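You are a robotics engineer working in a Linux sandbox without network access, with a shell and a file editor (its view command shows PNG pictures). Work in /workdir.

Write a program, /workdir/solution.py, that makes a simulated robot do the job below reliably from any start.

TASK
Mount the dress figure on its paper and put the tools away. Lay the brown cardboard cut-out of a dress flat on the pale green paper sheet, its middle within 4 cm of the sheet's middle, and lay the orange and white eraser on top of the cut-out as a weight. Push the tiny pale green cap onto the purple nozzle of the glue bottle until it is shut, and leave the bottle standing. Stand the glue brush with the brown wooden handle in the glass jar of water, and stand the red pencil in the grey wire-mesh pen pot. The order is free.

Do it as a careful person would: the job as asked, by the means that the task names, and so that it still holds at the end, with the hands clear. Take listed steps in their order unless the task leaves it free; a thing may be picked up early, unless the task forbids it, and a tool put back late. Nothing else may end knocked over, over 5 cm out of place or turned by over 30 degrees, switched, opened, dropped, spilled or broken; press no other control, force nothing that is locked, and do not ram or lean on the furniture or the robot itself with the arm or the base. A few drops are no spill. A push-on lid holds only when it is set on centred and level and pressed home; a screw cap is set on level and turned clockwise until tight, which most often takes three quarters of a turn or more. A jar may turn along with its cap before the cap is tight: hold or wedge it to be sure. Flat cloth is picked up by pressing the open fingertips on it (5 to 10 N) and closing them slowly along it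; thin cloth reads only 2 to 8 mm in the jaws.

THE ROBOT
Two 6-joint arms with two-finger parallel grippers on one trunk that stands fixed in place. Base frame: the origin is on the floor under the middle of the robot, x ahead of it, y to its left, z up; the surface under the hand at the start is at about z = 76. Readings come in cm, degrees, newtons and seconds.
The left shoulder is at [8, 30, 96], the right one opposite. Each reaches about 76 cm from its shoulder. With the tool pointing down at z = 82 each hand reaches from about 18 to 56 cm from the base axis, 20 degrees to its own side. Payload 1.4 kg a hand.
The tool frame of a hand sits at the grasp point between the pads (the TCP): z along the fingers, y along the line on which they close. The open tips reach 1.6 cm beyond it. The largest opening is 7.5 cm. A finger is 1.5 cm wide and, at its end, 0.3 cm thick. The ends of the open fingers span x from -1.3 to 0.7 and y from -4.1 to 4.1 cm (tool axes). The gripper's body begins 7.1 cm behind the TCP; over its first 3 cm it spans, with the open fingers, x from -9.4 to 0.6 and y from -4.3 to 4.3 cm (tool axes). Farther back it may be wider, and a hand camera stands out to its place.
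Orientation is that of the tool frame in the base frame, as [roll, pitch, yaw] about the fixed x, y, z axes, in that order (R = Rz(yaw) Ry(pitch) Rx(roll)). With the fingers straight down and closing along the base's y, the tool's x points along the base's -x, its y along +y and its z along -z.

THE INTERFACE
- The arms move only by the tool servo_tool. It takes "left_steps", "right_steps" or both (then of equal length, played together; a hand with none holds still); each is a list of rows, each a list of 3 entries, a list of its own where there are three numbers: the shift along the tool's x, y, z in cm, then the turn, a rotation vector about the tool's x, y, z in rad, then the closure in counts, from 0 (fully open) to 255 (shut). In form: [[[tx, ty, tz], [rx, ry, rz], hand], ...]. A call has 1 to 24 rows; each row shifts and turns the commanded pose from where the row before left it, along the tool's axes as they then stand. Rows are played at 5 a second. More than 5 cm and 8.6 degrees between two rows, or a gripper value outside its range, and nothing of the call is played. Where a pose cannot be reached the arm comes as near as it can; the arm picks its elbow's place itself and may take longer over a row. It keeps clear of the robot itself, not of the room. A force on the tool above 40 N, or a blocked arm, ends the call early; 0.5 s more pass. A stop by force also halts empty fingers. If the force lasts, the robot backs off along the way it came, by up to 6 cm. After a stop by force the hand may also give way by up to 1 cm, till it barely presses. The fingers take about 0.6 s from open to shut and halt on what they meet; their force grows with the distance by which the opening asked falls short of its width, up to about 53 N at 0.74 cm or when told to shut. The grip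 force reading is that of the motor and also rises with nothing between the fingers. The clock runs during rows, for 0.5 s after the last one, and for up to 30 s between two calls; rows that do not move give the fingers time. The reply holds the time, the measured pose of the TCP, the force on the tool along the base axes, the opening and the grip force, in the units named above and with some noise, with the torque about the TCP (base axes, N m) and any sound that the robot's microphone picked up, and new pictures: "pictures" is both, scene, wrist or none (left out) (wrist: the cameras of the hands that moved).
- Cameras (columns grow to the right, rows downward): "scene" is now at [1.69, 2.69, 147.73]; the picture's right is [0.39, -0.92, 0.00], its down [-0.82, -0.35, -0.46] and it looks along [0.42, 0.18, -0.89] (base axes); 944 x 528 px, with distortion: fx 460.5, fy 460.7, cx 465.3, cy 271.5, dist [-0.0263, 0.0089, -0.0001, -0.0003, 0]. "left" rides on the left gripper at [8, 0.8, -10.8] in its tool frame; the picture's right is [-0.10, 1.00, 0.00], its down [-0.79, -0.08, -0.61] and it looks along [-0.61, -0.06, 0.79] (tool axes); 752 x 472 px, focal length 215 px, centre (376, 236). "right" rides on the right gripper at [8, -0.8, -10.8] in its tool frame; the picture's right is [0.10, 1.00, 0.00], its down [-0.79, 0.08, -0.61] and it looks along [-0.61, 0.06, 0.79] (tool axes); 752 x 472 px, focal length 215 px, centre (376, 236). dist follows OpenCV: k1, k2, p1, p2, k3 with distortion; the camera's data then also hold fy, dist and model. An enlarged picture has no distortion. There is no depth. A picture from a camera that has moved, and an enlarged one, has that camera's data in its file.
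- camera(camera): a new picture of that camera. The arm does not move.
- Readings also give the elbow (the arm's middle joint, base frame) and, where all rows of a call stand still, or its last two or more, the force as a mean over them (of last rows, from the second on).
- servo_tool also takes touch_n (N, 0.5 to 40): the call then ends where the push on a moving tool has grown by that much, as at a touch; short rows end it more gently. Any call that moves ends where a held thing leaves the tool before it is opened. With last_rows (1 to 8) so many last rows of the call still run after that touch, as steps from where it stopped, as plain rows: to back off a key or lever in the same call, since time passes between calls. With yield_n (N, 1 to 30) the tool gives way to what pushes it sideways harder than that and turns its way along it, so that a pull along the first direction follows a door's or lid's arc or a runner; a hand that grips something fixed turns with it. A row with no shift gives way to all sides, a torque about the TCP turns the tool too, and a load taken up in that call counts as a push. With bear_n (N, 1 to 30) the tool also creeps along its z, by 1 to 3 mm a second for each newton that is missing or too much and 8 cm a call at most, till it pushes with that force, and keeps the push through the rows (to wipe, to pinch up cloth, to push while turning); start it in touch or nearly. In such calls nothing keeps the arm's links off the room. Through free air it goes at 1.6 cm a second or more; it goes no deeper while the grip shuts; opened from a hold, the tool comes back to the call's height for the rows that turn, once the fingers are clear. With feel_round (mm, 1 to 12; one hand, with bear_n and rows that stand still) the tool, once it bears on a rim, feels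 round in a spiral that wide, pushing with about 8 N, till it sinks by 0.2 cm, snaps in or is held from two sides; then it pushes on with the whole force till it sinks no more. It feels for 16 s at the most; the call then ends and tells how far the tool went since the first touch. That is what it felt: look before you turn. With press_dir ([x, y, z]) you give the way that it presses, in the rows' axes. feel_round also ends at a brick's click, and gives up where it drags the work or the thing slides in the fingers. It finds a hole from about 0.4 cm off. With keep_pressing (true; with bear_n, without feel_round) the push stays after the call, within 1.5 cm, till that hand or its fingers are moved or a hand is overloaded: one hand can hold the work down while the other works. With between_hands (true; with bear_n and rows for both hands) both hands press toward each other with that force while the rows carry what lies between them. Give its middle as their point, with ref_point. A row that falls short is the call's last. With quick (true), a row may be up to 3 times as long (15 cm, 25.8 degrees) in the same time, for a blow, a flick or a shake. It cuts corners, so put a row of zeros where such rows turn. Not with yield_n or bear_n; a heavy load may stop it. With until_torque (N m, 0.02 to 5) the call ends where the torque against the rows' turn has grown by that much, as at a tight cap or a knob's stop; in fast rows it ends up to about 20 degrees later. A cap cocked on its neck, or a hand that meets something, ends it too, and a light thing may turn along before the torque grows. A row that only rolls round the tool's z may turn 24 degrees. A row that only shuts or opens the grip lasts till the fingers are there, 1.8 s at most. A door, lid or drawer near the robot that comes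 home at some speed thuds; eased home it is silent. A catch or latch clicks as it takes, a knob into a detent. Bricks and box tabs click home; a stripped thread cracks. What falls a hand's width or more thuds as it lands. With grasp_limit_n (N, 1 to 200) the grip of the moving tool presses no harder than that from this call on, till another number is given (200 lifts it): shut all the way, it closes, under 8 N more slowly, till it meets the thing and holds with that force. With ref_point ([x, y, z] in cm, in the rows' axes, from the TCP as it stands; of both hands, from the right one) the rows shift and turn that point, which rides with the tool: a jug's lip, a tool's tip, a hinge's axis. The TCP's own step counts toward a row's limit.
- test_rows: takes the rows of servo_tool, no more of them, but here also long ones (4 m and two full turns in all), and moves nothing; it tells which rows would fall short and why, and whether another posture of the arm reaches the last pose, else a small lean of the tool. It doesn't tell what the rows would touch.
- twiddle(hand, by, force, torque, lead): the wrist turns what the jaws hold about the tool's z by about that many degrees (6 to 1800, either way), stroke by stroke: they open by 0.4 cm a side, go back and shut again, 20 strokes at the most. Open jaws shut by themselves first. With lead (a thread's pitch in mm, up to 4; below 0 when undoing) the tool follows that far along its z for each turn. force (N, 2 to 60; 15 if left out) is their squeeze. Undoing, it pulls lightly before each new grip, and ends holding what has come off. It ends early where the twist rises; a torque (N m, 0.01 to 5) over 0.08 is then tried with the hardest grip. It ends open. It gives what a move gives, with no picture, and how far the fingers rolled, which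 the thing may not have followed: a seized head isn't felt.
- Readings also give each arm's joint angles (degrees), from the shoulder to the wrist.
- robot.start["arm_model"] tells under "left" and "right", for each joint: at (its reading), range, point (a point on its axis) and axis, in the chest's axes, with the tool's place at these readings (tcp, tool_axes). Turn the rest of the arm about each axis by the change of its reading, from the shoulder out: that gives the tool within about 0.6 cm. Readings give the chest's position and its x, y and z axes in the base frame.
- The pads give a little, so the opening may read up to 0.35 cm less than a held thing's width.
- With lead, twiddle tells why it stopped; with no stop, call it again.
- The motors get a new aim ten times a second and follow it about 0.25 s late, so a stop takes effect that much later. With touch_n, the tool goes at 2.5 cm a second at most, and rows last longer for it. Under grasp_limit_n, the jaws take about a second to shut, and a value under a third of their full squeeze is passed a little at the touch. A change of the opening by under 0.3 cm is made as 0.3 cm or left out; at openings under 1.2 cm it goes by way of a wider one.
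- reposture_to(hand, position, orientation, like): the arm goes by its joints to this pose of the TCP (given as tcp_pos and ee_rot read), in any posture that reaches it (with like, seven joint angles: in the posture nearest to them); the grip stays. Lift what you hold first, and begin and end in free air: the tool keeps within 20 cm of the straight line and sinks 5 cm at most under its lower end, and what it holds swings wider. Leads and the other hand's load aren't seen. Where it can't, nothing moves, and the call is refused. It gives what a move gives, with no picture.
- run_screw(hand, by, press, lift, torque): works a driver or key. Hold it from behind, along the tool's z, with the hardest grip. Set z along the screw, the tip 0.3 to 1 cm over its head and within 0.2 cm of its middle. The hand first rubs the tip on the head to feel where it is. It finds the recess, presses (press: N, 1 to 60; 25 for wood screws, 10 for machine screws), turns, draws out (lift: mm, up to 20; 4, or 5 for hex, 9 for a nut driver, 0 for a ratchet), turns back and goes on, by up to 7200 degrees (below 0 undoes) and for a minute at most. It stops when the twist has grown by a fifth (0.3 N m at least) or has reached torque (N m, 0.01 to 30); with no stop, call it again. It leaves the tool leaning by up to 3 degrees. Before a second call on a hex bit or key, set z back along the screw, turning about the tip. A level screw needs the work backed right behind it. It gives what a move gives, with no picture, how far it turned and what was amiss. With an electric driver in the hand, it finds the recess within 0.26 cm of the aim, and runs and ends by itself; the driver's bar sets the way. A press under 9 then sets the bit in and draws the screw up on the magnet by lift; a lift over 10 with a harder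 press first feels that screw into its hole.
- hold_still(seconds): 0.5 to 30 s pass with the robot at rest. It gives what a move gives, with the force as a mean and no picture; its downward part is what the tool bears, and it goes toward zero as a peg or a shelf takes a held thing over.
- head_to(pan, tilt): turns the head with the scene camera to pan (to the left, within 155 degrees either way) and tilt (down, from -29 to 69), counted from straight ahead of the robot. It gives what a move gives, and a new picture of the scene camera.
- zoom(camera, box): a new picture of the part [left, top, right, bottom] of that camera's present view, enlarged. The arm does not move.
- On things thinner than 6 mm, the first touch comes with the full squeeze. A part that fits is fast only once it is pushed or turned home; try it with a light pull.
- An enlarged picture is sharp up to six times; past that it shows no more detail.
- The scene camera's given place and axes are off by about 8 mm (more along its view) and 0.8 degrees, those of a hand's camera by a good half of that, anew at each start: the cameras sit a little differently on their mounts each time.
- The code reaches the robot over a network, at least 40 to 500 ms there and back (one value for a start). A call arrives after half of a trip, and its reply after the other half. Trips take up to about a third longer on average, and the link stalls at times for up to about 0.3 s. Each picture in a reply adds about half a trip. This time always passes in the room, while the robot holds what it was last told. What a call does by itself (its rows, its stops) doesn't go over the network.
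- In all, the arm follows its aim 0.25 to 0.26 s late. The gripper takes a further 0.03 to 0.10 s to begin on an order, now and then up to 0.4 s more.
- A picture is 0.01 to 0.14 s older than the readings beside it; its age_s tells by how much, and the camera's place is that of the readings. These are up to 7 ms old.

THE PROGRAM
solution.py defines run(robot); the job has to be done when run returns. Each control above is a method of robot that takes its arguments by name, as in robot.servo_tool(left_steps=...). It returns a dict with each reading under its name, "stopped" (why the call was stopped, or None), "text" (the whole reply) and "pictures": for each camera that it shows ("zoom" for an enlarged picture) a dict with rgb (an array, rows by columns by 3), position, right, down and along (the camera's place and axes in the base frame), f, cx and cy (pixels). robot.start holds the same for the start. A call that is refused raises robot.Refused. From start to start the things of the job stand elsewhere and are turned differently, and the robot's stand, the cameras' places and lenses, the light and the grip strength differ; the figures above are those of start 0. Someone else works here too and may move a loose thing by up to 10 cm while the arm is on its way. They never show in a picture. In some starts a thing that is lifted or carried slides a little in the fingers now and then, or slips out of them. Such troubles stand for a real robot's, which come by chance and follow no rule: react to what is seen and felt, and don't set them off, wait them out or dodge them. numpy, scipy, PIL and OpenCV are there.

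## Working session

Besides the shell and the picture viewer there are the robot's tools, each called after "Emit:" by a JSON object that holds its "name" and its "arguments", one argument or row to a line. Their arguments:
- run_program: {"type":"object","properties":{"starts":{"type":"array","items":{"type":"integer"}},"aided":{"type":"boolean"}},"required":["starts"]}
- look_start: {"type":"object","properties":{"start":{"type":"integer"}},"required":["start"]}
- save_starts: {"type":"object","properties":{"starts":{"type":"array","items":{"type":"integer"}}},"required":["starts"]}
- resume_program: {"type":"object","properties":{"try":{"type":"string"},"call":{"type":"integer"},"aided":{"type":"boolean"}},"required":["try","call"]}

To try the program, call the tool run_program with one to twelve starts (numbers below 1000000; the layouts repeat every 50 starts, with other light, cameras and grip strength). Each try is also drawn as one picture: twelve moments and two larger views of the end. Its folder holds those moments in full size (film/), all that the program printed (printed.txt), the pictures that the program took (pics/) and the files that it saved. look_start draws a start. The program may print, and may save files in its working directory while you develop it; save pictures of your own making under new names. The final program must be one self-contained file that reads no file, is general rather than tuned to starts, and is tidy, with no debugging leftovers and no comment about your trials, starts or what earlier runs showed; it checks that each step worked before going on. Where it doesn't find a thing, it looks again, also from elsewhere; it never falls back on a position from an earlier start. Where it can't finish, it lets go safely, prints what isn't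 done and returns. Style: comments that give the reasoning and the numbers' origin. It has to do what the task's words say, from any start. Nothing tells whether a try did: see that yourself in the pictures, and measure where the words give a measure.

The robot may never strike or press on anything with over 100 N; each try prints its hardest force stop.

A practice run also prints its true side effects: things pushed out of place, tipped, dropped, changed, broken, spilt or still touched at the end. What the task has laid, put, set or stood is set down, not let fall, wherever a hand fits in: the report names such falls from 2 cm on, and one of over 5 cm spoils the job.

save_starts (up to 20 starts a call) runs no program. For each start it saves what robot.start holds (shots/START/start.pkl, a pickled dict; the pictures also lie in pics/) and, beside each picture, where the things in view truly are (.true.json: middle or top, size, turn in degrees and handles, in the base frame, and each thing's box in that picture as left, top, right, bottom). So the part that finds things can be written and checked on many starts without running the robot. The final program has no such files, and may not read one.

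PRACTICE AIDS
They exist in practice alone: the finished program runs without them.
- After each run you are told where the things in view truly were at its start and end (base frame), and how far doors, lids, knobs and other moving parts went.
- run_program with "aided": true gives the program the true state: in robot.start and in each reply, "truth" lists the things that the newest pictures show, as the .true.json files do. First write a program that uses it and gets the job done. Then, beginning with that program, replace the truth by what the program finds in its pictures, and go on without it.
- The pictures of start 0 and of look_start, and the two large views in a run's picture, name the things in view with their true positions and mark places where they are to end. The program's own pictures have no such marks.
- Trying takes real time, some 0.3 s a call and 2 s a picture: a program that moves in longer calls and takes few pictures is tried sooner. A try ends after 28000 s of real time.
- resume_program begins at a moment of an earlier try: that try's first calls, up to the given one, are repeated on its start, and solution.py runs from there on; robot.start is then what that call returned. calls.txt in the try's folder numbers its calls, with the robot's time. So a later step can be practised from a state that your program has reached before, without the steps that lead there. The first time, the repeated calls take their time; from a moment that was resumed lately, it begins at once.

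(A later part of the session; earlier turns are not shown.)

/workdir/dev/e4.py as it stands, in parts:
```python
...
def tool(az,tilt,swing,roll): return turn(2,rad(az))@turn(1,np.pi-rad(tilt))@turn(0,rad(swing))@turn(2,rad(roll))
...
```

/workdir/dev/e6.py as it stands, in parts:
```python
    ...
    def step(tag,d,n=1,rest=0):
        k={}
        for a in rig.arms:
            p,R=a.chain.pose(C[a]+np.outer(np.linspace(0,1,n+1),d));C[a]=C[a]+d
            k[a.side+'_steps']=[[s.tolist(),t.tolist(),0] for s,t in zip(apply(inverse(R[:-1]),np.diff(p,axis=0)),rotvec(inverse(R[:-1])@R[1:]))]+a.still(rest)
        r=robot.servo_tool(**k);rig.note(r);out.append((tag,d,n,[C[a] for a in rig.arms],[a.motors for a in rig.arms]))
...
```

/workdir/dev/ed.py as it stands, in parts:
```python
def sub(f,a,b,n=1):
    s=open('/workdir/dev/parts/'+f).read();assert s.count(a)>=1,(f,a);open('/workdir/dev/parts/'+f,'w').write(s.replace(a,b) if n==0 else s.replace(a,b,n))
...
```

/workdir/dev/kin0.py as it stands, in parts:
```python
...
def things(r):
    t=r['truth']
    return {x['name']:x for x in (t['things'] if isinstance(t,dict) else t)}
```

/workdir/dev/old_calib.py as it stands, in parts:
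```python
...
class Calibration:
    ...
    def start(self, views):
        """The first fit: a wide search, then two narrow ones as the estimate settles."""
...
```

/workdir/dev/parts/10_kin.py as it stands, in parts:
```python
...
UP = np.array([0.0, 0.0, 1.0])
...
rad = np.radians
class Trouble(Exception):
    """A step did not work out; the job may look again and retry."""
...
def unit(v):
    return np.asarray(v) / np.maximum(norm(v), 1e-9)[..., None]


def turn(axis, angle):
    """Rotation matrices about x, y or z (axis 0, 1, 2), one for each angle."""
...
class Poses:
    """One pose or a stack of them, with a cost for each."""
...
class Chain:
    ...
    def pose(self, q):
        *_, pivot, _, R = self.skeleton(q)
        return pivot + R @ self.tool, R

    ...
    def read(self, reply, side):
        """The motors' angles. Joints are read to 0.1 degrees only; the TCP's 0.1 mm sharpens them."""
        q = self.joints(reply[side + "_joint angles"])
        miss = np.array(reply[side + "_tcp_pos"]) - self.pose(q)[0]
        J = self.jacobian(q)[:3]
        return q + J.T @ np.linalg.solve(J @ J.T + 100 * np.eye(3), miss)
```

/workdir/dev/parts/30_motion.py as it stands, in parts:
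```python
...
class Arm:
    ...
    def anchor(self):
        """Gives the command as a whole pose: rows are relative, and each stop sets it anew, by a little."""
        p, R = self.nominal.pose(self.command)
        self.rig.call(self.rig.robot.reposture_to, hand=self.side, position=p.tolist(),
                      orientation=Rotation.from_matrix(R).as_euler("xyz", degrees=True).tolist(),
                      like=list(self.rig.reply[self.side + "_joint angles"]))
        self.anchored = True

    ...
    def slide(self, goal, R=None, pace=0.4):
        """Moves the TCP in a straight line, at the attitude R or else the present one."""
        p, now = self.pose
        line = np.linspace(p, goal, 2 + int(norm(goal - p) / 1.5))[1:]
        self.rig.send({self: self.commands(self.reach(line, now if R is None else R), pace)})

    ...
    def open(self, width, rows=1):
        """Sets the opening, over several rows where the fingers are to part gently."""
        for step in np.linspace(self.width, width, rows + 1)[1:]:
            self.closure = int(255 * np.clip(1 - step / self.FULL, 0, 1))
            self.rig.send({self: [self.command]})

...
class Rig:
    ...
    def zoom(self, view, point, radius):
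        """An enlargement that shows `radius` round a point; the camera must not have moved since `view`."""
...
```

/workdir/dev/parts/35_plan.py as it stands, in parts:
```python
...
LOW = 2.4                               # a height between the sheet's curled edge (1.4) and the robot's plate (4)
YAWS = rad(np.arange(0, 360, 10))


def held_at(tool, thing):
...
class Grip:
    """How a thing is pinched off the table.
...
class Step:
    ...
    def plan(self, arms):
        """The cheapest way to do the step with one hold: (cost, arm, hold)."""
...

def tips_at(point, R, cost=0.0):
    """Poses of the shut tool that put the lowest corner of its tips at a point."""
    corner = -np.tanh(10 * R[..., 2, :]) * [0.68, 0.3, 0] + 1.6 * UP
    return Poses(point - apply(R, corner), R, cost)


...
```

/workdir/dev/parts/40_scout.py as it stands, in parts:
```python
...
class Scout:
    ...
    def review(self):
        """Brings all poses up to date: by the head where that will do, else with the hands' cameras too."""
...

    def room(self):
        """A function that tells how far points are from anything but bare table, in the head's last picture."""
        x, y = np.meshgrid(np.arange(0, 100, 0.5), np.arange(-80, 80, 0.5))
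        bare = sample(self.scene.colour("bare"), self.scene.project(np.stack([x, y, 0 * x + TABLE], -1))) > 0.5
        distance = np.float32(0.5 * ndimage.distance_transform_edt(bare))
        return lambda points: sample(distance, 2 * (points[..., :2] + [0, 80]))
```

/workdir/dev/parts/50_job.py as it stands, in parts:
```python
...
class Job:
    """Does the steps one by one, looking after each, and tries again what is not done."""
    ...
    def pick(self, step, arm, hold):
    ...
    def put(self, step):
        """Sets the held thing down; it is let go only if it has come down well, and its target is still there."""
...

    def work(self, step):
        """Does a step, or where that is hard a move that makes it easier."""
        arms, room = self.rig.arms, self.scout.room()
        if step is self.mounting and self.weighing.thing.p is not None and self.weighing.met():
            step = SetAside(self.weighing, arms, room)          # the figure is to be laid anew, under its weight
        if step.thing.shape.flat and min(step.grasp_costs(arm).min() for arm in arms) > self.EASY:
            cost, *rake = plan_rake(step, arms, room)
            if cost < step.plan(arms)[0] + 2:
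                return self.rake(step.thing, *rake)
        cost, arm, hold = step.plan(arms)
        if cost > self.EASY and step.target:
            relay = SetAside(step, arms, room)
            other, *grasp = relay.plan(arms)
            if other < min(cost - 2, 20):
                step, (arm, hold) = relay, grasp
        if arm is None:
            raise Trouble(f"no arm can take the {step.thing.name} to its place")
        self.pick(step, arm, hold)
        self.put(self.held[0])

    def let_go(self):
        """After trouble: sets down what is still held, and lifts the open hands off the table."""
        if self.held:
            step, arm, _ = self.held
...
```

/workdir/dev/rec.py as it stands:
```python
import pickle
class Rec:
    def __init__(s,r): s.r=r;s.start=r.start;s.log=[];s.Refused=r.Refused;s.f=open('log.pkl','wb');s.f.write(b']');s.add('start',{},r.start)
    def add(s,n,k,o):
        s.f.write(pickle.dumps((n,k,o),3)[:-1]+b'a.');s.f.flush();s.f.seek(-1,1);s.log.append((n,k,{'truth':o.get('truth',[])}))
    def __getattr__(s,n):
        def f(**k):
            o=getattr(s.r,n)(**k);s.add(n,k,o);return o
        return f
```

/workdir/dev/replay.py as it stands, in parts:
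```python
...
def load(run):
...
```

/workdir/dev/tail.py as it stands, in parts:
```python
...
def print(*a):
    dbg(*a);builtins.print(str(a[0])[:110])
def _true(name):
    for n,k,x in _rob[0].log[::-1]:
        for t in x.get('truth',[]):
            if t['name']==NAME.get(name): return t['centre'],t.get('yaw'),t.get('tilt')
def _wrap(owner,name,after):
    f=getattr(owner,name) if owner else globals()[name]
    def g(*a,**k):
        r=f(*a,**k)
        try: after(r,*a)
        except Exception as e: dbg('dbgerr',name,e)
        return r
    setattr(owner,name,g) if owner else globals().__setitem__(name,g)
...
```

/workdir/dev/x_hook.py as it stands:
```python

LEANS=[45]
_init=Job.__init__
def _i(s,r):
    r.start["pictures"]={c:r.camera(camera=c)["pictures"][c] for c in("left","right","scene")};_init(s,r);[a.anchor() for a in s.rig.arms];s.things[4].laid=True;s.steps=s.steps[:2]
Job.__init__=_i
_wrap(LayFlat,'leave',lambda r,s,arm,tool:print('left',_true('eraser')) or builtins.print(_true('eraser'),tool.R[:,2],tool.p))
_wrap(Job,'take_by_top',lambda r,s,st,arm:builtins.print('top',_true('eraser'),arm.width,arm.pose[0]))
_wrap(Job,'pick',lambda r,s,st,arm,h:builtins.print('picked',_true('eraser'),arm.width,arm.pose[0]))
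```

Emit:
{"name": "resume_program", "arguments": {
  "try": "039_start500",
  "call": 96,
  "aided": true
}}

```text
start 500: the program ran to its end; ended at 438 s after 93 calls; force stops 0; side effects: eraser tipped; picture: runs/043_start500/film.png
truly, at the start (base frame, cm): cardboard dress cut-out middle [57.0, -18.0, 76.2], turned -42.0 degrees; green paper sheet middle [34.0, -7.0, 76.2], its own corners [[23.1, 7.6, 76.1], [23.9, -22.0, 77.0], [44.9, -21.3, 77.4], [44.1, 8.1, 76.1]], 100% lying open; eraser middle [65.8, 2.2, 76.6], turned 81.0 degrees; glue bottle middle [48.0, 12.3, 82.4], turned 113.0 degrees; glue brush middle [31.8, 39.0, 76.6], turned -95.0 degrees; brush water jar middle [58.0, -1.2, 80.4], turned -158.0 degrees; pencil middle [46.6, 33.0, 76.4], turned 107.0 degrees; pen pot middle [68.1, 15.4, 80.9], turned 11.0 degrees; glue bottle cap middle [38.0, 15.0, 77.1], turned -90.0 degrees; rolled paper rose middle [57.0, -48.5, 76.6], turned -90.0 degrees; masking tape roll middle [65.0, 40.0, 76.9], turned -90.0 degrees; rolled paper rose middle [61.5, -52.5, 76.6], turned -90.0 degrees; cardboard base middle [34.9, 64.8, 76.5], turned 0.0 degrees; wooden star middle [71.0, -47.2, 76.2], turned -80.0 degrees; wooden star middle [69.6, -52.6, 76.2], turned -50.0 degrees; photo frame middle [77.6, 31.6, 76.5], turned -90.0 degrees
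truly, at the end (base frame, cm): cardboard dress cut-out middle [33.8, -7.2, 76.2], turned -70.0 degrees; green paper sheet middle [34.0, -7.0, 76.1], its own corners [[23.1, 7.6, 76.1], [23.9, -22.0, 77.0], [44.9, -21.3, 77.4], [44.1, 8.1, 76.1]], 100% lying open; eraser middle [34.2, -7.1, 76.9], turned 19.0 degrees; glue bottle middle [48.0, 12.3, 82.4], turned 113.0 degrees; glue brush middle [31.8, 39.0, 76.6], turned -95.0 degrees; brush water jar middle [58.0, -1.2, 80.4], turned -158.0 degrees; pencil middle [46.6, 33.0, 76.4], turned 107.0 degrees; pen pot middle [68.1, 15.4, 80.9], turned 11.0 degrees; cardboard base middle [34.9, 64.8, 76.5], turned 0.0 degrees
truly, parts that move: glue gun stand turns from 0 (shut) to 95 (open) degrees: 0.2 at the start, 0.2 to 0.2 on the way, 0.2 at the end
top ([63.9, -10.8, 77.1], 43.0, 91) 1.1 [ 63.28 -11.3   78.22]
picked ([63.7, -11.3, 81.0], 43.0, 90) 1.1 [ 63.32 -11.63  82.22]
left
([50.9, -32.8, 77.1], 30.0, 143) [ 0.11  0.79 -0.6 ] [ 49.91 -33.7   78.2 ]
picked ([51.1, -33.4, 80.8], 25.0, 180) 2.16 [ 49.78 -33.93  81.98]
Done: all five steps are checked.
```

```bash
cd /workdir && sed -i 's/^LEANS=.*/LEANS=[-45]/' dev/x_hook.py && cat dev/parts/*.py dev/rec.py dev/tail.py dev/x_hook.py > solution.py
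```

```text
(no output)
```

Emit:
{"name": "resume_program", "arguments": {
  "try": "039_start500",
  "call": 96,
  "aided": true
}}

```text
start 500: the program ran to its end; ended at 580 s after 155 calls; force stops 0; side effects: none; picture: runs/044_start500/film.png
truly, at the start (base frame, cm): cardboard dress cut-out middle [57.0, -18.0, 76.2], turned -42.0 degrees; green paper sheet middle [34.0, -7.0, 76.2], its own corners [[23.1, 7.6, 76.1], [23.9, -22.0, 77.0], [44.9, -21.3, 77.4], [44.1, 8.1, 76.1]], 100% lying open; eraser middle [65.8, 2.2, 76.6], turned 81.0 degrees; glue bottle middle [48.0, 12.3, 82.4], turned 113.0 degrees; glue brush middle [31.8, 39.0, 76.6], turned -95.0 degrees; brush water jar middle [58.0, -1.2, 80.4], turned -158.0 degrees; pencil middle [46.6, 33.0, 76.4], turned 107.0 degrees; pen pot middle [68.1, 15.4, 80.9], turned 11.0 degrees; glue bottle cap middle [38.0, 15.0, 77.1], turned -90.0 degrees; rolled paper rose middle [57.0, -48.5, 76.6], turned -90.0 degrees; masking tape roll middle [65.0, 40.0, 76.9], turned -90.0 degrees; rolled paper rose middle [61.5, -52.5, 76.6], turned -90.0 degrees; cardboard base middle [34.9, 64.8, 76.5], turned 0.0 degrees; wooden star middle [71.0, -47.2, 76.2], turned -80.0 degrees; wooden star middle [69.6, -52.6, 76.2], turned -50.0 degrees; photo frame middle [77.6, 31.6, 76.5], turned -90.0 degrees
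truly, at the end (base frame, cm): cardboard dress cut-out middle [33.8, -7.2, 76.2], turned -70.0 degrees; green paper sheet middle [34.0, -7.0, 76.1], its own corners [[23.1, 7.6, 76.1], [23.9, -22.0, 77.0], [44.9, -21.3, 77.4], [44.1, 8.1, 76.1]], 100% lying open; eraser middle [34.0, -7.2, 76.9], turned 19.0 degrees; glue bottle middle [48.0, 12.3, 82.4], turned 113.0 degrees; glue brush middle [31.8, 39.0, 76.6], turned -95.0 degrees; brush water jar middle [58.0, -1.2, 80.4], turned -158.0 degrees; pencil middle [46.6, 33.0, 76.4], turned 107.0 degrees; pen pot middle [68.1, 15.4, 80.9], turned 11.0 degrees; cardboard base middle [34.9, 64.8, 76.5], turned 0.0 degrees
truly, parts that move: glue gun stand turns from 0 (shut) to 95 (open) degrees: 0.2 at the start, 0.2 to 0.2 on the way, 0.2 at the end
Looking again: the jaws did not close on the eraser
top ([63.9, -10.8, 77.8], 28.0, 91) 1.1 [ 63.99 -10.59  79.04]
picked ([64.0, -11.1, 81.1], 27.0, 89) 1.1 [ 64.02 -10.79  82.42]
left
([53.8, -32.2, 77.1], 31.0, 90) [ 0.73 -0.29 -0.62] [ 52.52 -30.66  78.78]
top ([54.1, -32.7, 77.1], 32.0, 90) 1.08 [ 53.56 -32.97  78.61]
picked ([54.0, -32.6, 80.5], 31.0, 90) 1.08 [ 53.38 -32.66  81.99]
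left
([31.3, -39.3, 76.6], -32.0, 0) [-0.36 -0.61 -0.71] [ 30.58 -38.76  78.22]
picked ([31.6, -39.2, 81.1], -32.0, 0) 2.16 [ 30.25 -38.51  82.38]
Done: all five steps are checked.
```

```bash
cd /workdir
cat dev/calls.py; grep -vE 'spot (bottle|pot|jar|sheet|pencil|brush|cap|cut)' runs/044_start500/debug.txt | cut -c1-210; grep -n 'class View' -A95 dev/parts/20_calib.py
```

```text
import pickle,sys,numpy as np,glob
run=glob.glob(f'/workdir/runs/{sys.argv[1]}*')[0];log=pickle.load(open(run+'/log.pkl','rb'));a,b=int(sys.argv[2]),int(sys.argv[3]);nm=sys.argv[4:] 
for i in range(a,min(b+1,len(log))):
    n,k,r=log[i]
    if 'clock' not in r: print(i,n);continue
    s='left' if 'left_steps' in k or k.get('camera')=='left' else 'right'
    t=[(x['centre'],x.get('yaw'),x.get('tilt')) for x in r.get('truth',[]) if any(m==x['name'][-len(m):] for m in nm)]
    print(i,n[:5],s[0],len(k.get(s+'_steps',[])),r['clock'],r[s+'_tcp_pos'],r[s+'_ee_rot'],'F',r[s+'_wrist_force'],'w',r[s+'_width'],r[s+'_gripper_force'],t,(r.get('stopped') or '')[:40],r.get('heard',''))
24    spot eraser 11 True 0.85/0.68 [ 64.02 -11.73  76.6 ] ([64.1, -11.1, 77.1], 56.0, 90)
24  plan WeighDown eraser 1.5 right
29    spot eraser hand True 0.80/0.49 [ 63.95 -10.73  76.6 ] ([64.1, -11.1, 77.1], 56.0, 90)
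29   measure eraser True
38 Looking again: the jaws did not close on the eraser
44    spot eraser 1 True 0.88/0.76 [ 64.2 -11.7  76.6] ([64.4, -11.3, 77.1], 44.0, 90)
44  plan WeighDown eraser 1.5 right
49    spot eraser hand True 0.80/0.46 [ 64.6  -10.33  76.6 ] ([64.4, -11.3, 77.1], 44.0, 90)
49   measure eraser True
63 lifted eraser r tilt30 w1.1 bel [ 64.61 -10.5   79.72] true ([64.0, -11.1, 81.1], 27.0, 89) tgt (array([33.65, -7.02, 76.  ]), ([33.8, -7.2, 76.3], -70.0, 1))
66 over eraser r tilt51 w1.1 bel [ 53.82 -31.97  80.59] true ([53.1, -31.2, 81.7], 31.0, 46) tgt None
74 left ([53.8, -32.2, 77.1], 31.0, 90)
95    spot eraser 11 True 0.89/0.67 [ 53.37 -32.88  76.6 ] ([53.8, -32.2, 77.1], 31.0, 90)
95  plan WeighDown eraser 0.0 right
99    spot eraser hand True 0.58/0.46 [ 53.47 -32.73  76.6 ] ([53.8, -32.2, 77.1], 31.0, 90)
99   measure eraser True
106 lifted eraser r tilt0 w1.08 bel [ 53.48 -32.6   80.05] true ([54.0, -32.6, 80.5], 31.0, 90) tgt (array([33.65, -7.02, 76.  ]), ([33.8, -7.2, 76.3], -70.0, 1))
107 over eraser r tilt44 w1.08 bel [ 30.05 -39.94  80.75] true ([30.9, -39.8, 81.0], -31.0, 46) tgt None
114 left ([31.3, -39.3, 76.6], -32.0, 0)
134    spot eraser 11 True 0.94/0.77 [ 30.32 -38.95  76.6 ] ([31.3, -39.3, 76.6], -32.0, 0)
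134  plan WeighDown eraser 0.0 right
138    spot eraser hand True 1.00/1.00 [ 30.12 -38.7   76.6 ] ([31.3, -39.3, 76.6], -32.0, 0)
138   measure eraser True
142 lifted eraser r tilt0 w2.16 bel [ 30.33 -38.56  81.14] true ([31.6, -39.2, 81.1], -32.0, 0) tgt (array([33.65, -7.02, 76.  ]), ([33.8, -7.2, 76.3], -70.0, 1))
144   measure cut-out True
144 over eraser r tilt1 w2.16 bel [32.9  -7.49 81.  ] true ([34.4, -7.4, 81.0], 19.0, 1) tgt (array([33.54, -6.95, 76.  ]), ([33.8, -7.2, 76.3], -70.0, 1))
149    remains cut-out nan
155    spot eraser 1 True 0.92/0.72 [32.97 -7.61 76.9 ] ([34.0, -7.2, 76.9], 19.0, 0)
155 Done: all five steps are checked.
155 peak MB 266
42:class View:
43-    """A picture without distortion. `place` gives the camera's pose as now calibrated."""
44-
45-    def __init__(self, picture, place, arm=None, white=None):
46-        self.rgb, self.place, self.arm = picture["rgb"], place, arm
47-        if arm:
48-            self.motors, self.sag = arm.motors, np.zeros(6)
49-        self.f = np.array([picture["f"], picture.get("fy", picture["f"])], float)
50-        self.c = np.array([picture["cx"], picture["cy"]], float)
51-        self.size = np.array(self.rgb.shape[1::-1])
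52-        if np.any(picture.get("dist", 0)):
53-            K = np.array([[self.f[0], 0, self.c[0]], [0, self.f[1], self.c[1]], [0, 0, 1]])
54-            self.rgb = cv2.undistort(self.rgb, K, np.array(picture["dist"], float))
55-        self.levels, self.maps = log_colours(self.rgb), {}
56-        self.white = table_white(self.rgb, self.levels) if white is None else white
57-        self.update()
58-
59-    def update(self):
60-        self.p, self.R = self.place(self)
61-
62-    def image(self, local):
63-        """The pixels of points given in the camera's axes."""
64-        return local[..., :2] / np.maximum(local[..., 2:], 1e-3) * self.f + self.c
65-
66-    def project(self, points):
67-        return self.image((np.asarray(points) - self.p) @ self.R)
68-
69-    def local_rays(self, pixels):
70-        xy = (np.asarray(pixels, float) - self.c) / self.f
71-        return np.concatenate([xy, np.ones_like(xy[..., :1])], -1)
72-
73-    def hit(self, pixels, z):
74-        """Where the pixels' rays meet the height z."""
75-        rays = self.local_rays(pixels) @ self.R.T
76-        return self.p + rays * ((z - self.p[2]) / np.minimum(rays[..., 2], -1e-3))[..., None]
77-
78-    def holds(self, pixels, margin=0):
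79-        return np.all((pixels >= margin) & (pixels <= self.size - 1 - margin), -1)
80-
81-    def pixels(self):
82-        return np.stack(np.meshgrid(np.arange(self.size[0]), np.arange(self.size[1])), -1)
83-
84-    def colour(self, name):
85-        """A map of how much each pixel is of one of the COLOURS. Three are kept: no thing has more."""
86-        if name not in self.maps:
87-            self.maps = dict(list(self.maps.items())[-2:])
88-            self.maps[name] = COLOURS[name](*np.moveaxis(self.levels - self.white, -1, 0)).astype(np.float32)
89-            if name == "sheet":         # nor behind the robot's plate, which may shine as brightly as the table
90-                behind = [self.hit(self.pixels(), z)[..., 0] < EDGE + 0.5 for z in PLATE_LEVELS]
91-                self.maps[name][np.any(behind, 0)] = np.nan
92-        return self.maps[name]
93-
94-    def veiled(self, centres, radii):
95-        """A copy that is blank wherever one of the spheres would be seen."""
96-        blank = covered(unit(self.local_rays(self.pixels()[2::4, 2::4]) @ self.R.T), centres - self.p, radii)
97-        other = copy.copy(self)
98-        other.levels, other.maps = self.levels.copy(), {}
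99-        other.levels[cv2.resize(np.uint8(blank), self.size.tolist()) > 0] = np.nan
100-        return other
101-
102-
103-def camera_pose(picture):
104-    u, _, vt = np.linalg.svd(np.column_stack([picture[k] for k in ("right", "down", "along")]))
105-    return np.array(picture["position"], float), u @ vt
106-
107-
108-def sample(image, pixels, border=0.0):
109-    """Bilinear samples of an image at an array of pixels of any shape."""
110-    flat = np.clip(pixels, -9999, 9999).reshape(-1, 2).astype(np.float32)
111-    padded = np.resize(flat, (-(-len(flat) // 1024), 1024, 2))      # remap limits a side's length
112-    out = cv2.remap(image, padded, None, cv2.INTER_LINEAR, borderValue=(border,) * 4)
113-    return out.reshape((-1,) + image.shape[2:])[:len(flat)].reshape(pixels.shape[:-1] + image.shape[2:])
114-
115-
116-def blur(image, sigma):
117-    return cv2.GaussianBlur(image, (0, 0), sigma)
118-
119-
120-def texture(rgb):
121-    """Band-passed log colour, which the cameras' gains and casts drop out of."""
122-    level = np.log(rgb.astype(np.float32) + 25)
123-    return blur(level, 1.0) - blur(level, 4.0)
124-
125-
126-def fingertip(view, due):
127-    """The pixel of a fingertip due near `due`: the top of the dark wedge that rises from below."""
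128-    offsets = np.stack(np.meshgrid(np.arange(-16, 16, 0.25), np.arange(-14, 24, 0.25)), -1)
129-    level = sample(view.rgb.mean(-1, dtype=np.float32), due + offsets)
130-    dark, light = np.percentile(level[-20:], 15), np.median(level[:30])
131-    labels, _ = ndimage.label(level < (dark + light) / 2)
132-    rows, columns = np.nonzero(labels == np.bincount(labels[-1], minlength=2)[1:].argmax() + 1)
133-    if light < 2 * dark or len(rows) == 0 or rows.min() == 0:
134-        return None
135-    top = rows < rows.min() + 6
136-    return due + offsets[rows.min(), 0] + [0.25 * columns[top].mean(), 0]
137-
```

```bash
cd /workdir && python3 dev/calls.py 044 29 38 eraser | cut -c1-190; python3 dev/calls.py 044 63 75 eraser| cut -c1-190;  python3 dev/calls.py 044 106 115 eraser| cut -c1-190; sed -n 1,41p dev/parts/20_calib.py
```

```text
29 zoom
30 servo r 5 306.0 [63.89, -11.2, 81.25] [179.1, 34.3, -138.8] F [1.6, 0.3, 1.4] w 5.66 0.1 [([64.1, -11.1, 77.1], 56.0, 90)]  
31 servo r 4 307.7 [63.46, -11.3, 80.63] [178.6, 33.7, -139.1] F [2.3, 0.3, 0.2] w 5.66 0.1 [([64.1, -11.1, 77.1], 56.0, 90)]  
32 servo r 4 309.8 [63.74, -11.27, 80.73] [178.6, 33.9, -139.1] F [-16.9, -3.8, 0.0] w 5.66 0.0 [([64.1, -11.1, 77.1], 56.0, 90)]  
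33 servo r 6 311.8 [63.26, -11.32, 78.72] [178.1, 32.8, -139.1] F [13.1, 3.1, 4.1] w 5.64 0.1 [([64.1, -11.1, 77.1], 56.0, 90)]  
34 servo r 5 313.5 [63.69, -11.34, 78.86] [178.3, 33.1, -139.2] F [-13.2, -2.7, 0.6] w 5.66 0.0 [([64.1, -11.1, 77.1], 56.0, 90)]  
35 servo r 4 318.1 [63.74, -11.34, 78.76] [178.4, 32.7, -139.0] F [8.3, 2.0, 2.0] w 1.1 18.7 [([64.1, -11.1, 77.1], 43.0, 90)]  
36 servo r 1 319.2 [63.44, -11.11, 78.76] [177.4, 32.5, -139.3] F [7.1, 1.4, 2.3] w 3.19 0.0 [([64.1, -11.1, 77.1], 43.0, 90)]  
37 servo r 6 321.2 [63.78, -11.4, 79.97] [178.6, 32.7, -138.8] F [3.0, 0.4, 0.5] w 3.22 0.1 [([64.1, -11.1, 77.1], 43.0, 90)]  
38 servo r 4 332.9 [64.28, -11.42, 80.99] [179.6, 34.0, -138.2] F [8.0, 1.7, 1.3] w 0.0 6.3 [([64.4, -11.3, 77.1], 44.0, 90)]  
63 servo r 6 388.8 [64.27, -10.75, 83.4] [177.7, 33.7, -155.0] F [-4.3, -0.6, -1.5] w 1.1 20.4 [([64.0, -11.1, 81.1], 27.0, 89)]  
64 servo r 22 394.5 [52.21, -30.94, 83.13] [-131.4, 24.9, -128.9] F [3.9, 1.6, -2.4] w 1.1 20.5 [([53.1, -31.3, 81.5], 31.0, 46)]  
65 servo r 3 395.9 [52.32, -30.71, 83.03] [-131.8, 25.6, -128.5] F [1.5, 0.6, 0.7] w 1.1 21.0 [([53.2, -31.1, 81.4], 31.0, 46)]  
66 servo r 3 397.2 [52.24, -30.78, 83.41] [-131.7, 25.3, -128.4] F [0.9, -0.1, -2.2] w 1.1 20.3 [([53.1, -31.2, 81.7], 31.0, 46)]  
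67 servo r 6 399.2 [52.13, -30.74, 80.06] [-131.7, 24.5, -128.9] F [-0.9, -1.0, 1.6] w 1.1 20.9 [([53.0, -31.3, 78.5], 31.0, 46)]  
68 servo r 6 401.2 [52.11, -30.89, 79.38] [-131.3, 24.3, -128.9] F [-0.9, -0.6, 1.7] w 1.1 21.0 [([53.0, -31.5, 77.8], 31.0, 46)]  
69 servo r 3 402.5 [52.43, -30.84, 79.61] [-131.2, 24.5, -128.9] F [-3.0, -1.1, 0.9] w 1.1 21.1 [([53.3, -31.4, 78.0], 30.0, 45)]  
70 servo r 1 403.5 [52.64, -30.77, 79.76] [-131.2, 24.6, -129.0] F [-2.2, -1.1, 0.6] w 1.9 0.2 [([53.8, -32.2, 77.1], 31.0, 90)]  
71 servo r 1 404.6 [52.64, -30.79, 79.77] [-131.2, 24.6, -129.1] F [-1.3, -0.1, -0.2] w 2.81 0.0 [([53.8, -32.2, 77.1], 31.0, 90)]  
72 servo r 1 405.8 [52.61, -30.81, 79.81] [-130.9, 24.4, -129.2] F [-1.8, -1.3, 1.0] w 3.6 0.1 [([53.8, -32.2, 77.1], 31.0, 90)]  
73 servo r 8 408.2 [50.53, -29.9, 81.46] [-130.9, 25.4, -128.4] F [1.8, -0.2, -2.8] w 3.6 0.1 [([53.8, -32.2, 77.1], 31.0, 90)]  
74 servo r 5 409.9 [50.44, -29.92, 84.23] [-130.8, 25.3, -128.7] F [-0.4, -1.2, -3.9] w 3.6 0.1 [([53.8, -32.2, 77.1], 31.0, 90)]  
75 servo r 13 413.8 [37.37, -50.73, 96.86] [-156.7, 20.8, 176.9] F [-1.5, 1.3, 0.1] w 3.6 0.1 [([53.8, -32.2, 77.1], 31.0, 90)]  
106 servo r 5 483.5 [53.66, -32.87, 82.12] [180.0, 3.7, -151.2] F [0.1, -0.6, -2.2] w 1.08 20.9 [([54.0, -32.6, 80.5], 31.0, 90)]  
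107 servo r 23 489.3 [30.45, -38.74, 81.38] [-139.0, 3.4, 146.3] F [4.2, 1.9, -2.1] w 1.08 21.3 [([30.9, -39.8, 81.0], -31.0, 46)]  
108 servo r 5 491.0 [30.28, -38.66, 78.23] [-138.7, 3.2, 146.6] F [-1.0, 0.3, 2.5] w 1.08 20.6 [([30.8, -39.8, 77.9], -31.0, 46)]  
109 servo r 5 492.8 [30.41, -38.84, 77.55] [-138.7, 3.3, 146.6] F [-4.3, 0.5, 1.9] w 1.08 21.0 [([30.9, -39.9, 77.2], -30.0, 46)]  
110 servo r 1 494.0 [30.43, -38.83, 77.55] [-138.7, 3.3, 146.6] F [-2.6, 0.8, 1.7] w 1.9 0.0 [([31.0, -39.7, 77.1], -30.0, 37)]  
111 servo r 1 495.1 [30.39, -38.91, 77.6] [-138.3, 3.1, 146.8] F [-2.6, 0.0, 2.5] w 2.78 0.0 [([31.1, -39.6, 77.0], -31.0, 27)]  
112 servo r 1 496.3 [30.27, -39.11, 77.85] [-137.5, 2.8, 147.3] F [-1.9, 0.4, 2.0] w 3.58 0.1 [([31.1, -39.6, 77.0], -31.0, 26)]  
113 servo r 8 498.6 [31.32, -37.22, 79.92] [-138.7, 2.9, 146.6] F [-0.6, -1.2, -1.9] w 3.6 0.0 [([31.3, -39.3, 76.6], -32.0, 0)]  
114 servo r 5 500.4 [31.4, -37.27, 82.85] [-138.4, 3.0, 146.5] F [0.3, -0.7, -2.1] w 3.6 0.1 [([31.3, -39.3, 76.6], -32.0, 0)]  
115 servo r 17 504.8 [13.9, -59.97, 99.26] [-179.9, 0.1, 104.7] F [0.6, -1.3, -1.9] w 3.6 0.0 [([31.3, -39.3, 76.6], -32.0, 0)]  


# ---------------------------------------------------------------- pictures and calibration

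def log_colours(rgb):
    """Three log levels for each pixel: lightness, green against red and blue, and red against blue."""
    red, green, blue = np.moveaxis(np.log(blur(rgb.astype(np.float32), 0.7) + 8), -1, 0)
    return np.stack([(red + green + blue) / 3, green - (red + blue) / 2, red - blue], -1)


def table_white(rgb, levels):
    """The white table's levels: it is the least green of what is bright, as the sheet is nearly as bright."""
    peak = rgb[::5, ::5].max(-1)
    bright = levels[::5, ::5][peak <= max(249, peak.min())]
    bright = bright[bright[:, 0] >= np.percentile(bright[:, 0], 65)]
    return np.median(bright[bright[:, 1] <= np.median(bright[:, 1])], 0)


# How much a pixel is of a colour, from its levels less the table's. Shadows change the lightness only.
COLOURS = {
    # Where a black hand may hide the sheet there is no telling, or its rim would pass for the sheet's.
    "sheet": lambda light, green, warm: np.where(
        light > -1.05, ramp(green, 0.01, 0.13) * ramp(np.abs(warm + 0.13), 0.33, 0.18), np.nan),
    "mint": lambda light, green, warm: ramp(green, 0.005, 0.09) * ramp(warm, 0.3, 0.15) * ramp(light, -1.6, -1.2),
    "label": lambda light, green, warm: ramp(green, 0.04, 0.15) * ramp(light, -0.5, -0.9) * ramp(warm, 0.2, 0.05),
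    # The blurred rim of a yellow thing is brown too, so nothing both warm and green may be near.
    "brown": lambda light, green, warm: (
        ramp(warm, 0.08, 0.45) * ramp(warm, 1.1, 0.8) * ramp(np.abs(green - 0.04), 0.2, 0.1)
        * ramp(cv2.dilate(np.minimum(green, warm / 3), np.ones((7, 7))), 0.2, 0.14)),
    # Glare pales orange to salmon, which is as warm as cardboard but less green.
    "orange": lambda light, green, warm: ramp(green, -0.22, -0.1) * np.maximum(
        ramp(warm, 0.45, 1.2), ramp(warm, 0.1, 0.4) * ramp(green, 0.0, -0.04)),
    "red": lambda light, green, warm: ramp(green, -0.03, -0.28) * ramp(warm, 0.1, 0.4),
    "purple": lambda light, green, warm: ramp(green, -0.02, -0.17) * ramp(warm, 0.3, 0.1) * ramp(light, -0.3, -0.8),
    "grey": lambda light, green, warm: (ramp(light, 0.3, -1.1) * ramp(light, -2.0, -1.5)
                                        * ramp(np.hypot(2 * green, warm), 0.4, 0.22)),
    "bare": lambda light, green, warm: ((np.hypot(2 * green, warm) < 0.17) & (light > -0.8)
                                        & (blur(np.abs(light - blur(light, 3.0)), 1.5) < 0.04)),
}
```

```bash
cd /workdir && cp dev/parts_038/50_job.py dev/parts_038/35_plan.py dev/parts/ && python3 - <<'E'
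exec(open('dev/ed.py').read())
sub('35_plan.py','''def tips_at(point''','''class ShowFace(SetAside):
    """Sets aside an eraser that stands on its edge, with a broad face toward the head."""

    def __init__(self, step, arms, room):
        super().__init__(step, arms, room)
        self.spots.cost += 8 * (1 - np.abs(np.sum(unit(arms[0].rig.eye - self.spots.p) * self.spots.R[..., 1], -1)))


class LayFlat(SetAside):
    """Takes an eraser on its edge by the top 0.8 cm, and lets it go leaning so that a given side comes up."""

    grip = Grip(5.0, (0.7, ON_EDGE), 15, [(0, 0)], 1.7, 1.3, 14, tilts=(-10, 0, 10))

    def __init__(self, step, arms, room, side):
        """The lean is well beyond the 29 degrees at which it would balance; its lower edge is on the table."""
        super().__init__(step, arms, room)
        lean = turn(0, rad(48) * np.sign(side @ step.thing.R[:, 1]))
        self.spots = Poses(self.spots.p + 0.25 * UP, self.spots.R @ lean, self.spots.cost)

    def leave(self, arm, tool):
        """Draws back along the fingers first, as rising would stand it up again."""
        self.thing.p = None
        arm.open(3.6, 3)
        arm.slide(arm.pose[0] - 3 * tool.R[:, 2], tool.R, 0.2)
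        arm.slide(arm.pose[0] + 3 * UP, tool.R)


def tips_at(point''')
sub('35_plan.py','''YAWS = rad(np.arange(0, 360, 10))
''','''YAWS = rad(np.arange(0, 360, 10))
ON_EDGE = 1.6                           # the eraser is 2.2 cm wide and 1.2 thick: jaws that read less have it on edge
''')
sub('50_job.py','''        self.pick(step, arm, hold)
        self.put(step)
''','''        self.pick(step, arm, hold)
        if step.thing is self.weighing.thing and arm.width < ON_EDGE:
            self.right_eraser()
        else:
            self.put(step)
''')
sub('50_job.py','''    def work(self, step):''','''    def right_eraser(self):
        """Lays the held eraser, which has been tipped onto its edge, flat on the table with its print up again."""
        arms, eraser = self.rig.arms, self.weighing.thing
        showing = ShowFace(self.weighing, arms, self.scout.room())
        self.held = showing, *self.held[1:]
        self.put(showing)
        self.scout.review()
        if eraser.p is None:
            raise Trouble("the eraser is not where it was set down")
        laying = LayFlat(self.weighing, arms, self.scout.room(), self.scout.printed_side(eraser))
        self.pick(laying, *laying.plan(arms)[1:])
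        self.put(laying)

    def work(self, step):''')
sub('40_scout.py','''    def room(self):''','''    def printed_side(self, eraser):
        """For an eraser on its edge, a direction to the side that bears its print: thin dark strokes in the orange."""
        view = self.rig.zoom(self.scene, eraser.p, 4)
        return (self.rig.eye - eraser.p) * (1 if print_share(view) > 0.02 else -1)

    def room(self):''')
E
cat > dev/x_hook.py <<'E'

def print_share(v): return 0
_init=Job.__init__
def _i(s,r):
    r.start["pictures"]={c:r.camera(camera=c)["pictures"][c] for c in("left","right","scene")};_init(s,r);[a.anchor() for a in s.rig.arms];s.things[4].laid=True;s.steps=s.steps[:2]
Job.__init__=_i
_wrap(LayFlat,'leave',lambda r,s,arm,tool:print('left',_true('eraser')) or builtins.print(_true('eraser'),tool.R[:,2],tool.p))
_wrap(Job,'pick',lambda r,s,st,arm,h:builtins.print('picked',_true('eraser'),arm.width,arm.pose[0]))
E
cat dev/parts/*.py dev/rec.py dev/tail.py dev/x_hook.py > solution.py; grep -n 'class Poses' -A22 dev/parts/10_kin.py
```

```text
90:class Poses:
91-    """One pose or a stack of them, with a cost for each."""
92-
93-    def __init__(self, p, R, cost=0.0):
94-        self.p, self.R = np.asarray(p, float), np.asarray(R, float)
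95-        self.cost = cost + np.zeros(self.p.shape[:-1])
96-
97-    def __getitem__(self, k):
98-        return Poses(self.p[k], self.R[k], self.cost[k])
99-
100-
101-class Chain:
102-    """Closed-form kinematics of one arm, with the sizes of robot.start["arm_model"].
103-
104-    The joints are counted alike for both arms: azimuth, shoulder, elbow, wrist pitch,
105-    wrist swing (0 is straight) and roll. Within the joints' ranges a pose has one solution.
106-    """
107-
108-    USED = [0, 1, 3, 4, 5, 6]           # the readings hold a seventh joint that is fixed
109-
110-    def __init__(self, start, side):
111-        model = start["arm_model"][side]
112-        mirror = 1.0 if side == "left" else -1.0
```

Emit:
{"name": "resume_program", "arguments": {
  "try": "039_start500",
  "call": 96,
  "aided": true
}}

```text
start 500: the program ran to its end; ended at 489 s after 114 calls; force stops 0; side effects: none; picture: runs/045_start500/film.png
truly, at the start (base frame, cm): cardboard dress cut-out middle [57.0, -18.0, 76.2], turned -42.0 degrees; green paper sheet middle [34.0, -7.0, 76.2], its own corners [[23.1, 7.6, 76.1], [23.9, -22.0, 77.0], [44.9, -21.3, 77.4], [44.1, 8.1, 76.1]], 100% lying open; eraser middle [65.8, 2.2, 76.6], turned 81.0 degrees; glue bottle middle [48.0, 12.3, 82.4], turned 113.0 degrees; glue brush middle [31.8, 39.0, 76.6], turned -95.0 degrees; brush water jar middle [58.0, -1.2, 80.4], turned -158.0 degrees; pencil middle [46.6, 33.0, 76.4], turned 107.0 degrees; pen pot middle [68.1, 15.4, 80.9], turned 11.0 degrees; glue bottle cap middle [38.0, 15.0, 77.1], turned -90.0 degrees; rolled paper rose middle [57.0, -48.5, 76.6], turned -90.0 degrees; masking tape roll middle [65.0, 40.0, 76.9], turned -90.0 degrees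; rolled paper rose middle [61.5, -52.5, 76.6], turned -90.0 degrees; cardboard base middle [34.9, 64.8, 76.5], turned 0.0 degrees; wooden star middle [71.0, -47.2, 76.2], turned -80.0 degrees; wooden star middle [69.6, -52.6, 76.2], turned -50.0 degrees; photo frame middle [77.6, 31.6, 76.5], turned -90.0 degrees
truly, at the end (base frame, cm): cardboard dress cut-out middle [33.8, -7.2, 76.2], turned -70.0 degrees; green paper sheet middle [34.0, -7.0, 76.1], its own corners [[23.1, 7.6, 76.1], [23.9, -22.0, 77.0], [44.9, -21.3, 77.4], [44.1, 8.1, 76.1]], 100% lying open; eraser middle [34.1, -7.1, 76.9], turned 22.0 degrees; glue bottle middle [48.0, 12.3, 82.4], turned 113.0 degrees; glue brush middle [31.8, 39.0, 76.6], turned -95.0 degrees; brush water jar middle [58.0, -1.2, 80.4], turned -158.0 degrees; pencil middle [46.6, 33.0, 76.4], turned 107.0 degrees; pen pot middle [68.1, 15.4, 80.9], turned 11.0 degrees; cardboard base middle [34.9, 64.8, 76.5], turned 0.0 degrees
truly, parts that move: glue gun stand turns from 0 (shut) to 95 (open) degrees: 0.2 at the start, 0.2 to 0.2 on the way, 0.2 at the end
picked ([64.2, -11.6, 81.6], 40.0, 90) 1.1 [ 64.06 -11.69  82.48]
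picked ([53.6, -40.0, 81.3], 59.0, 91) 1.1 [ 53.12 -40.48  82.93]
left
([54.0, -30.8, 76.6], 31.0, 0) [ 0.37 -0.64 -0.67] [ 53.02 -30.42  78.53]
picked ([54.1, -30.7, 81.3], 31.0, 0) 2.16 [ 52.92 -31.42  82.31]
Done: all five steps are checked.
```

```bash
cd /workdir && ls runs/045_start500/pics | grep zoom | grep png; grep -n zoom runs/045_start500/calls.txt; cat > dev/x_show.py <<'E'

def print_share(v): return 0
_init=Job.__init__
def _i(s,r):
    r.start["pictures"]={c:r.camera(camera=c)["pictures"][c] for c in("left","right","scene")};_init(s,r);[a.anchor() for a in s.rig.arms];s.things[4].laid=True;s.steps=s.steps[:2]
Job.__init__=_i
class Stop(BaseException): pass
def right_eraser(self):
    arms, e = self.rig.arms, self.weighing.thing
    for k,(x,y,flip) in enumerate([(50,-28,0),(50,-28,1),(32,-34,0),(32,-34,1),(50,-16,1),(50,-16,0)]):
        st=ShowFace(self.weighing, arms, self.scout.room())
        az=np.arctan2(y-2,x-2)+np.pi/2+np.pi*flip+rad(np.arange(-20,21,10))
        st.spots=Poses(np.tile([x,y,76.6],(5,1)),turn(2,az),np.abs(np.arange(-2,3))*.2)
        if k:
            _,arm,hold=st.plan(arms)
            if arm is None: builtins.print('skip',k);continue
            self.pick(st,arm,hold)
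        else: self.held=st,*self.held[1:]
        self.put(st);self.scout.review();self.rig.zoom(self.scout.scene,e.p,4);builtins.print(len(_rob[0].log)-1,_true('eraser'))
    self.steps=[]
Job.right_eraser=right_eraser
E
cat dev/parts/*.py dev/rec.py dev/tail.py dev/x_show.py > solution.py
```

```text
158_zoom.png
184_zoom.png
188_zoom.png
234_zoom.png
45:45 110.7 s zoom
61:61 155.4 s zoom
78:78 199.2 s zoom
93:93 237.6 s zoom
125:125 304.4 s zoom
148:148 357.7 s zoom
152:152 373.2 s zoom
195:195 458.4 s zoom
```

Emit:
{"name": "resume_program", "arguments": {
  "try": "039_start500",
  "call": 96,
  "aided": true
}}

```text
start 500: the program ran to its end; ended at 651 s after 178 calls; force stops 0; side effects: eraser tipped; picture: runs/046_start500/film.png
truly, at the start (base frame, cm): cardboard dress cut-out middle [57.0, -18.0, 76.2], turned -42.0 degrees; green paper sheet middle [34.0, -7.0, 76.2], its own corners [[23.1, 7.6, 76.1], [23.9, -22.0, 77.0], [44.9, -21.3, 77.4], [44.1, 8.1, 76.1]], 100% lying open; eraser middle [65.8, 2.2, 76.6], turned 81.0 degrees; glue bottle middle [48.0, 12.3, 82.4], turned 113.0 degrees; glue brush middle [31.8, 39.0, 76.6], turned -95.0 degrees; brush water jar middle [58.0, -1.2, 80.4], turned -158.0 degrees; pencil middle [46.6, 33.0, 76.4], turned 107.0 degrees; pen pot middle [68.1, 15.4, 80.9], turned 11.0 degrees; glue bottle cap middle [38.0, 15.0, 77.1], turned -90.0 degrees; rolled paper rose middle [57.0, -48.5, 76.6], turned -90.0 degrees; masking tape roll middle [65.0, 40.0, 76.9], turned -90.0 degrees; rolled paper rose middle [61.5, -52.5, 76.6], turned -90.0 degrees; cardboard base middle [34.9, 64.8, 76.5], turned 0.0 degrees; wooden star middle [71.0, -47.2, 76.2], turned -80.0 degrees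; wooden star middle [69.6, -52.6, 76.2], turned -50.0 degrees; photo frame middle [77.6, 31.6, 76.5], turned -90.0 degrees
truly, at the end (base frame, cm): cardboard dress cut-out middle [33.8, -7.2, 76.3], turned -70.0 degrees; green paper sheet middle [34.0, -7.0, 76.2], its own corners [[23.1, 7.6, 76.1], [23.9, -22.0, 77.0], [44.9, -21.3, 77.4], [44.1, 8.1, 76.1]], 100% lying open; eraser middle [49.8, -14.5, 77.1], turned 92.0 degrees; glue bottle middle [48.0, 12.3, 82.4], turned 113.0 degrees; glue brush middle [31.8, 39.0, 76.6], turned -95.0 degrees; brush water jar middle [58.0, -1.2, 80.4], turned -158.0 degrees; pencil middle [46.6, 33.0, 76.4], turned 107.0 degrees; pen pot middle [68.1, 15.4, 80.9], turned 11.0 degrees; cardboard base middle [34.9, 64.8, 76.5], turned 0.0 degrees
truly, parts that move: glue gun stand turns from 0 (shut) to 95 (open) degrees: 0.2 at the start, 0.2 to 0.2 on the way, 0.2 at the end
52 ([50.3, -27.9, 77.1], 43.0, 90)
77 ([50.0, -28.8, 77.1], -107.0, 90)
100 ([33.3, -33.7, 77.1], 40.0, 90)
126 ([31.7, -35.4, 77.1], -124.0, 90)
152 ([49.5, -17.9, 77.1], -110.0, 90)
177 ([49.8, -14.5, 77.1], 92.0, 90)
Done: all five steps are checked.
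```

```bash
cd /workdir && python3 - <<'E'
import pickle,cv2,numpy as np
log=pickle.load(open('runs/046_start500/log.pkl','rb'))
ims=[r['pictures']['zoom']['rgb'] for n,k,r in log if n=='zoom' and k['camera']=='scene']
print(len(ims),ims[0].shape,[r['pictures']['zoom']['f'] for n,k,r in log if n=='zoom' and k['camera']=='scene'])
c=[im[114:414,322:622,::-1] for im in ims]
cv2.imwrite('dev/m500.png',cv2.resize(np.vstack([np.hstack(c[:3]),np.hstack(c[3:6])]),None,fx=1.4,fy=1.4))
E
```

```text
6 (523, 944, 3) [2510.6, 2513.0, 2496.3, 2496.3, 2517.9, 2517.9]
```

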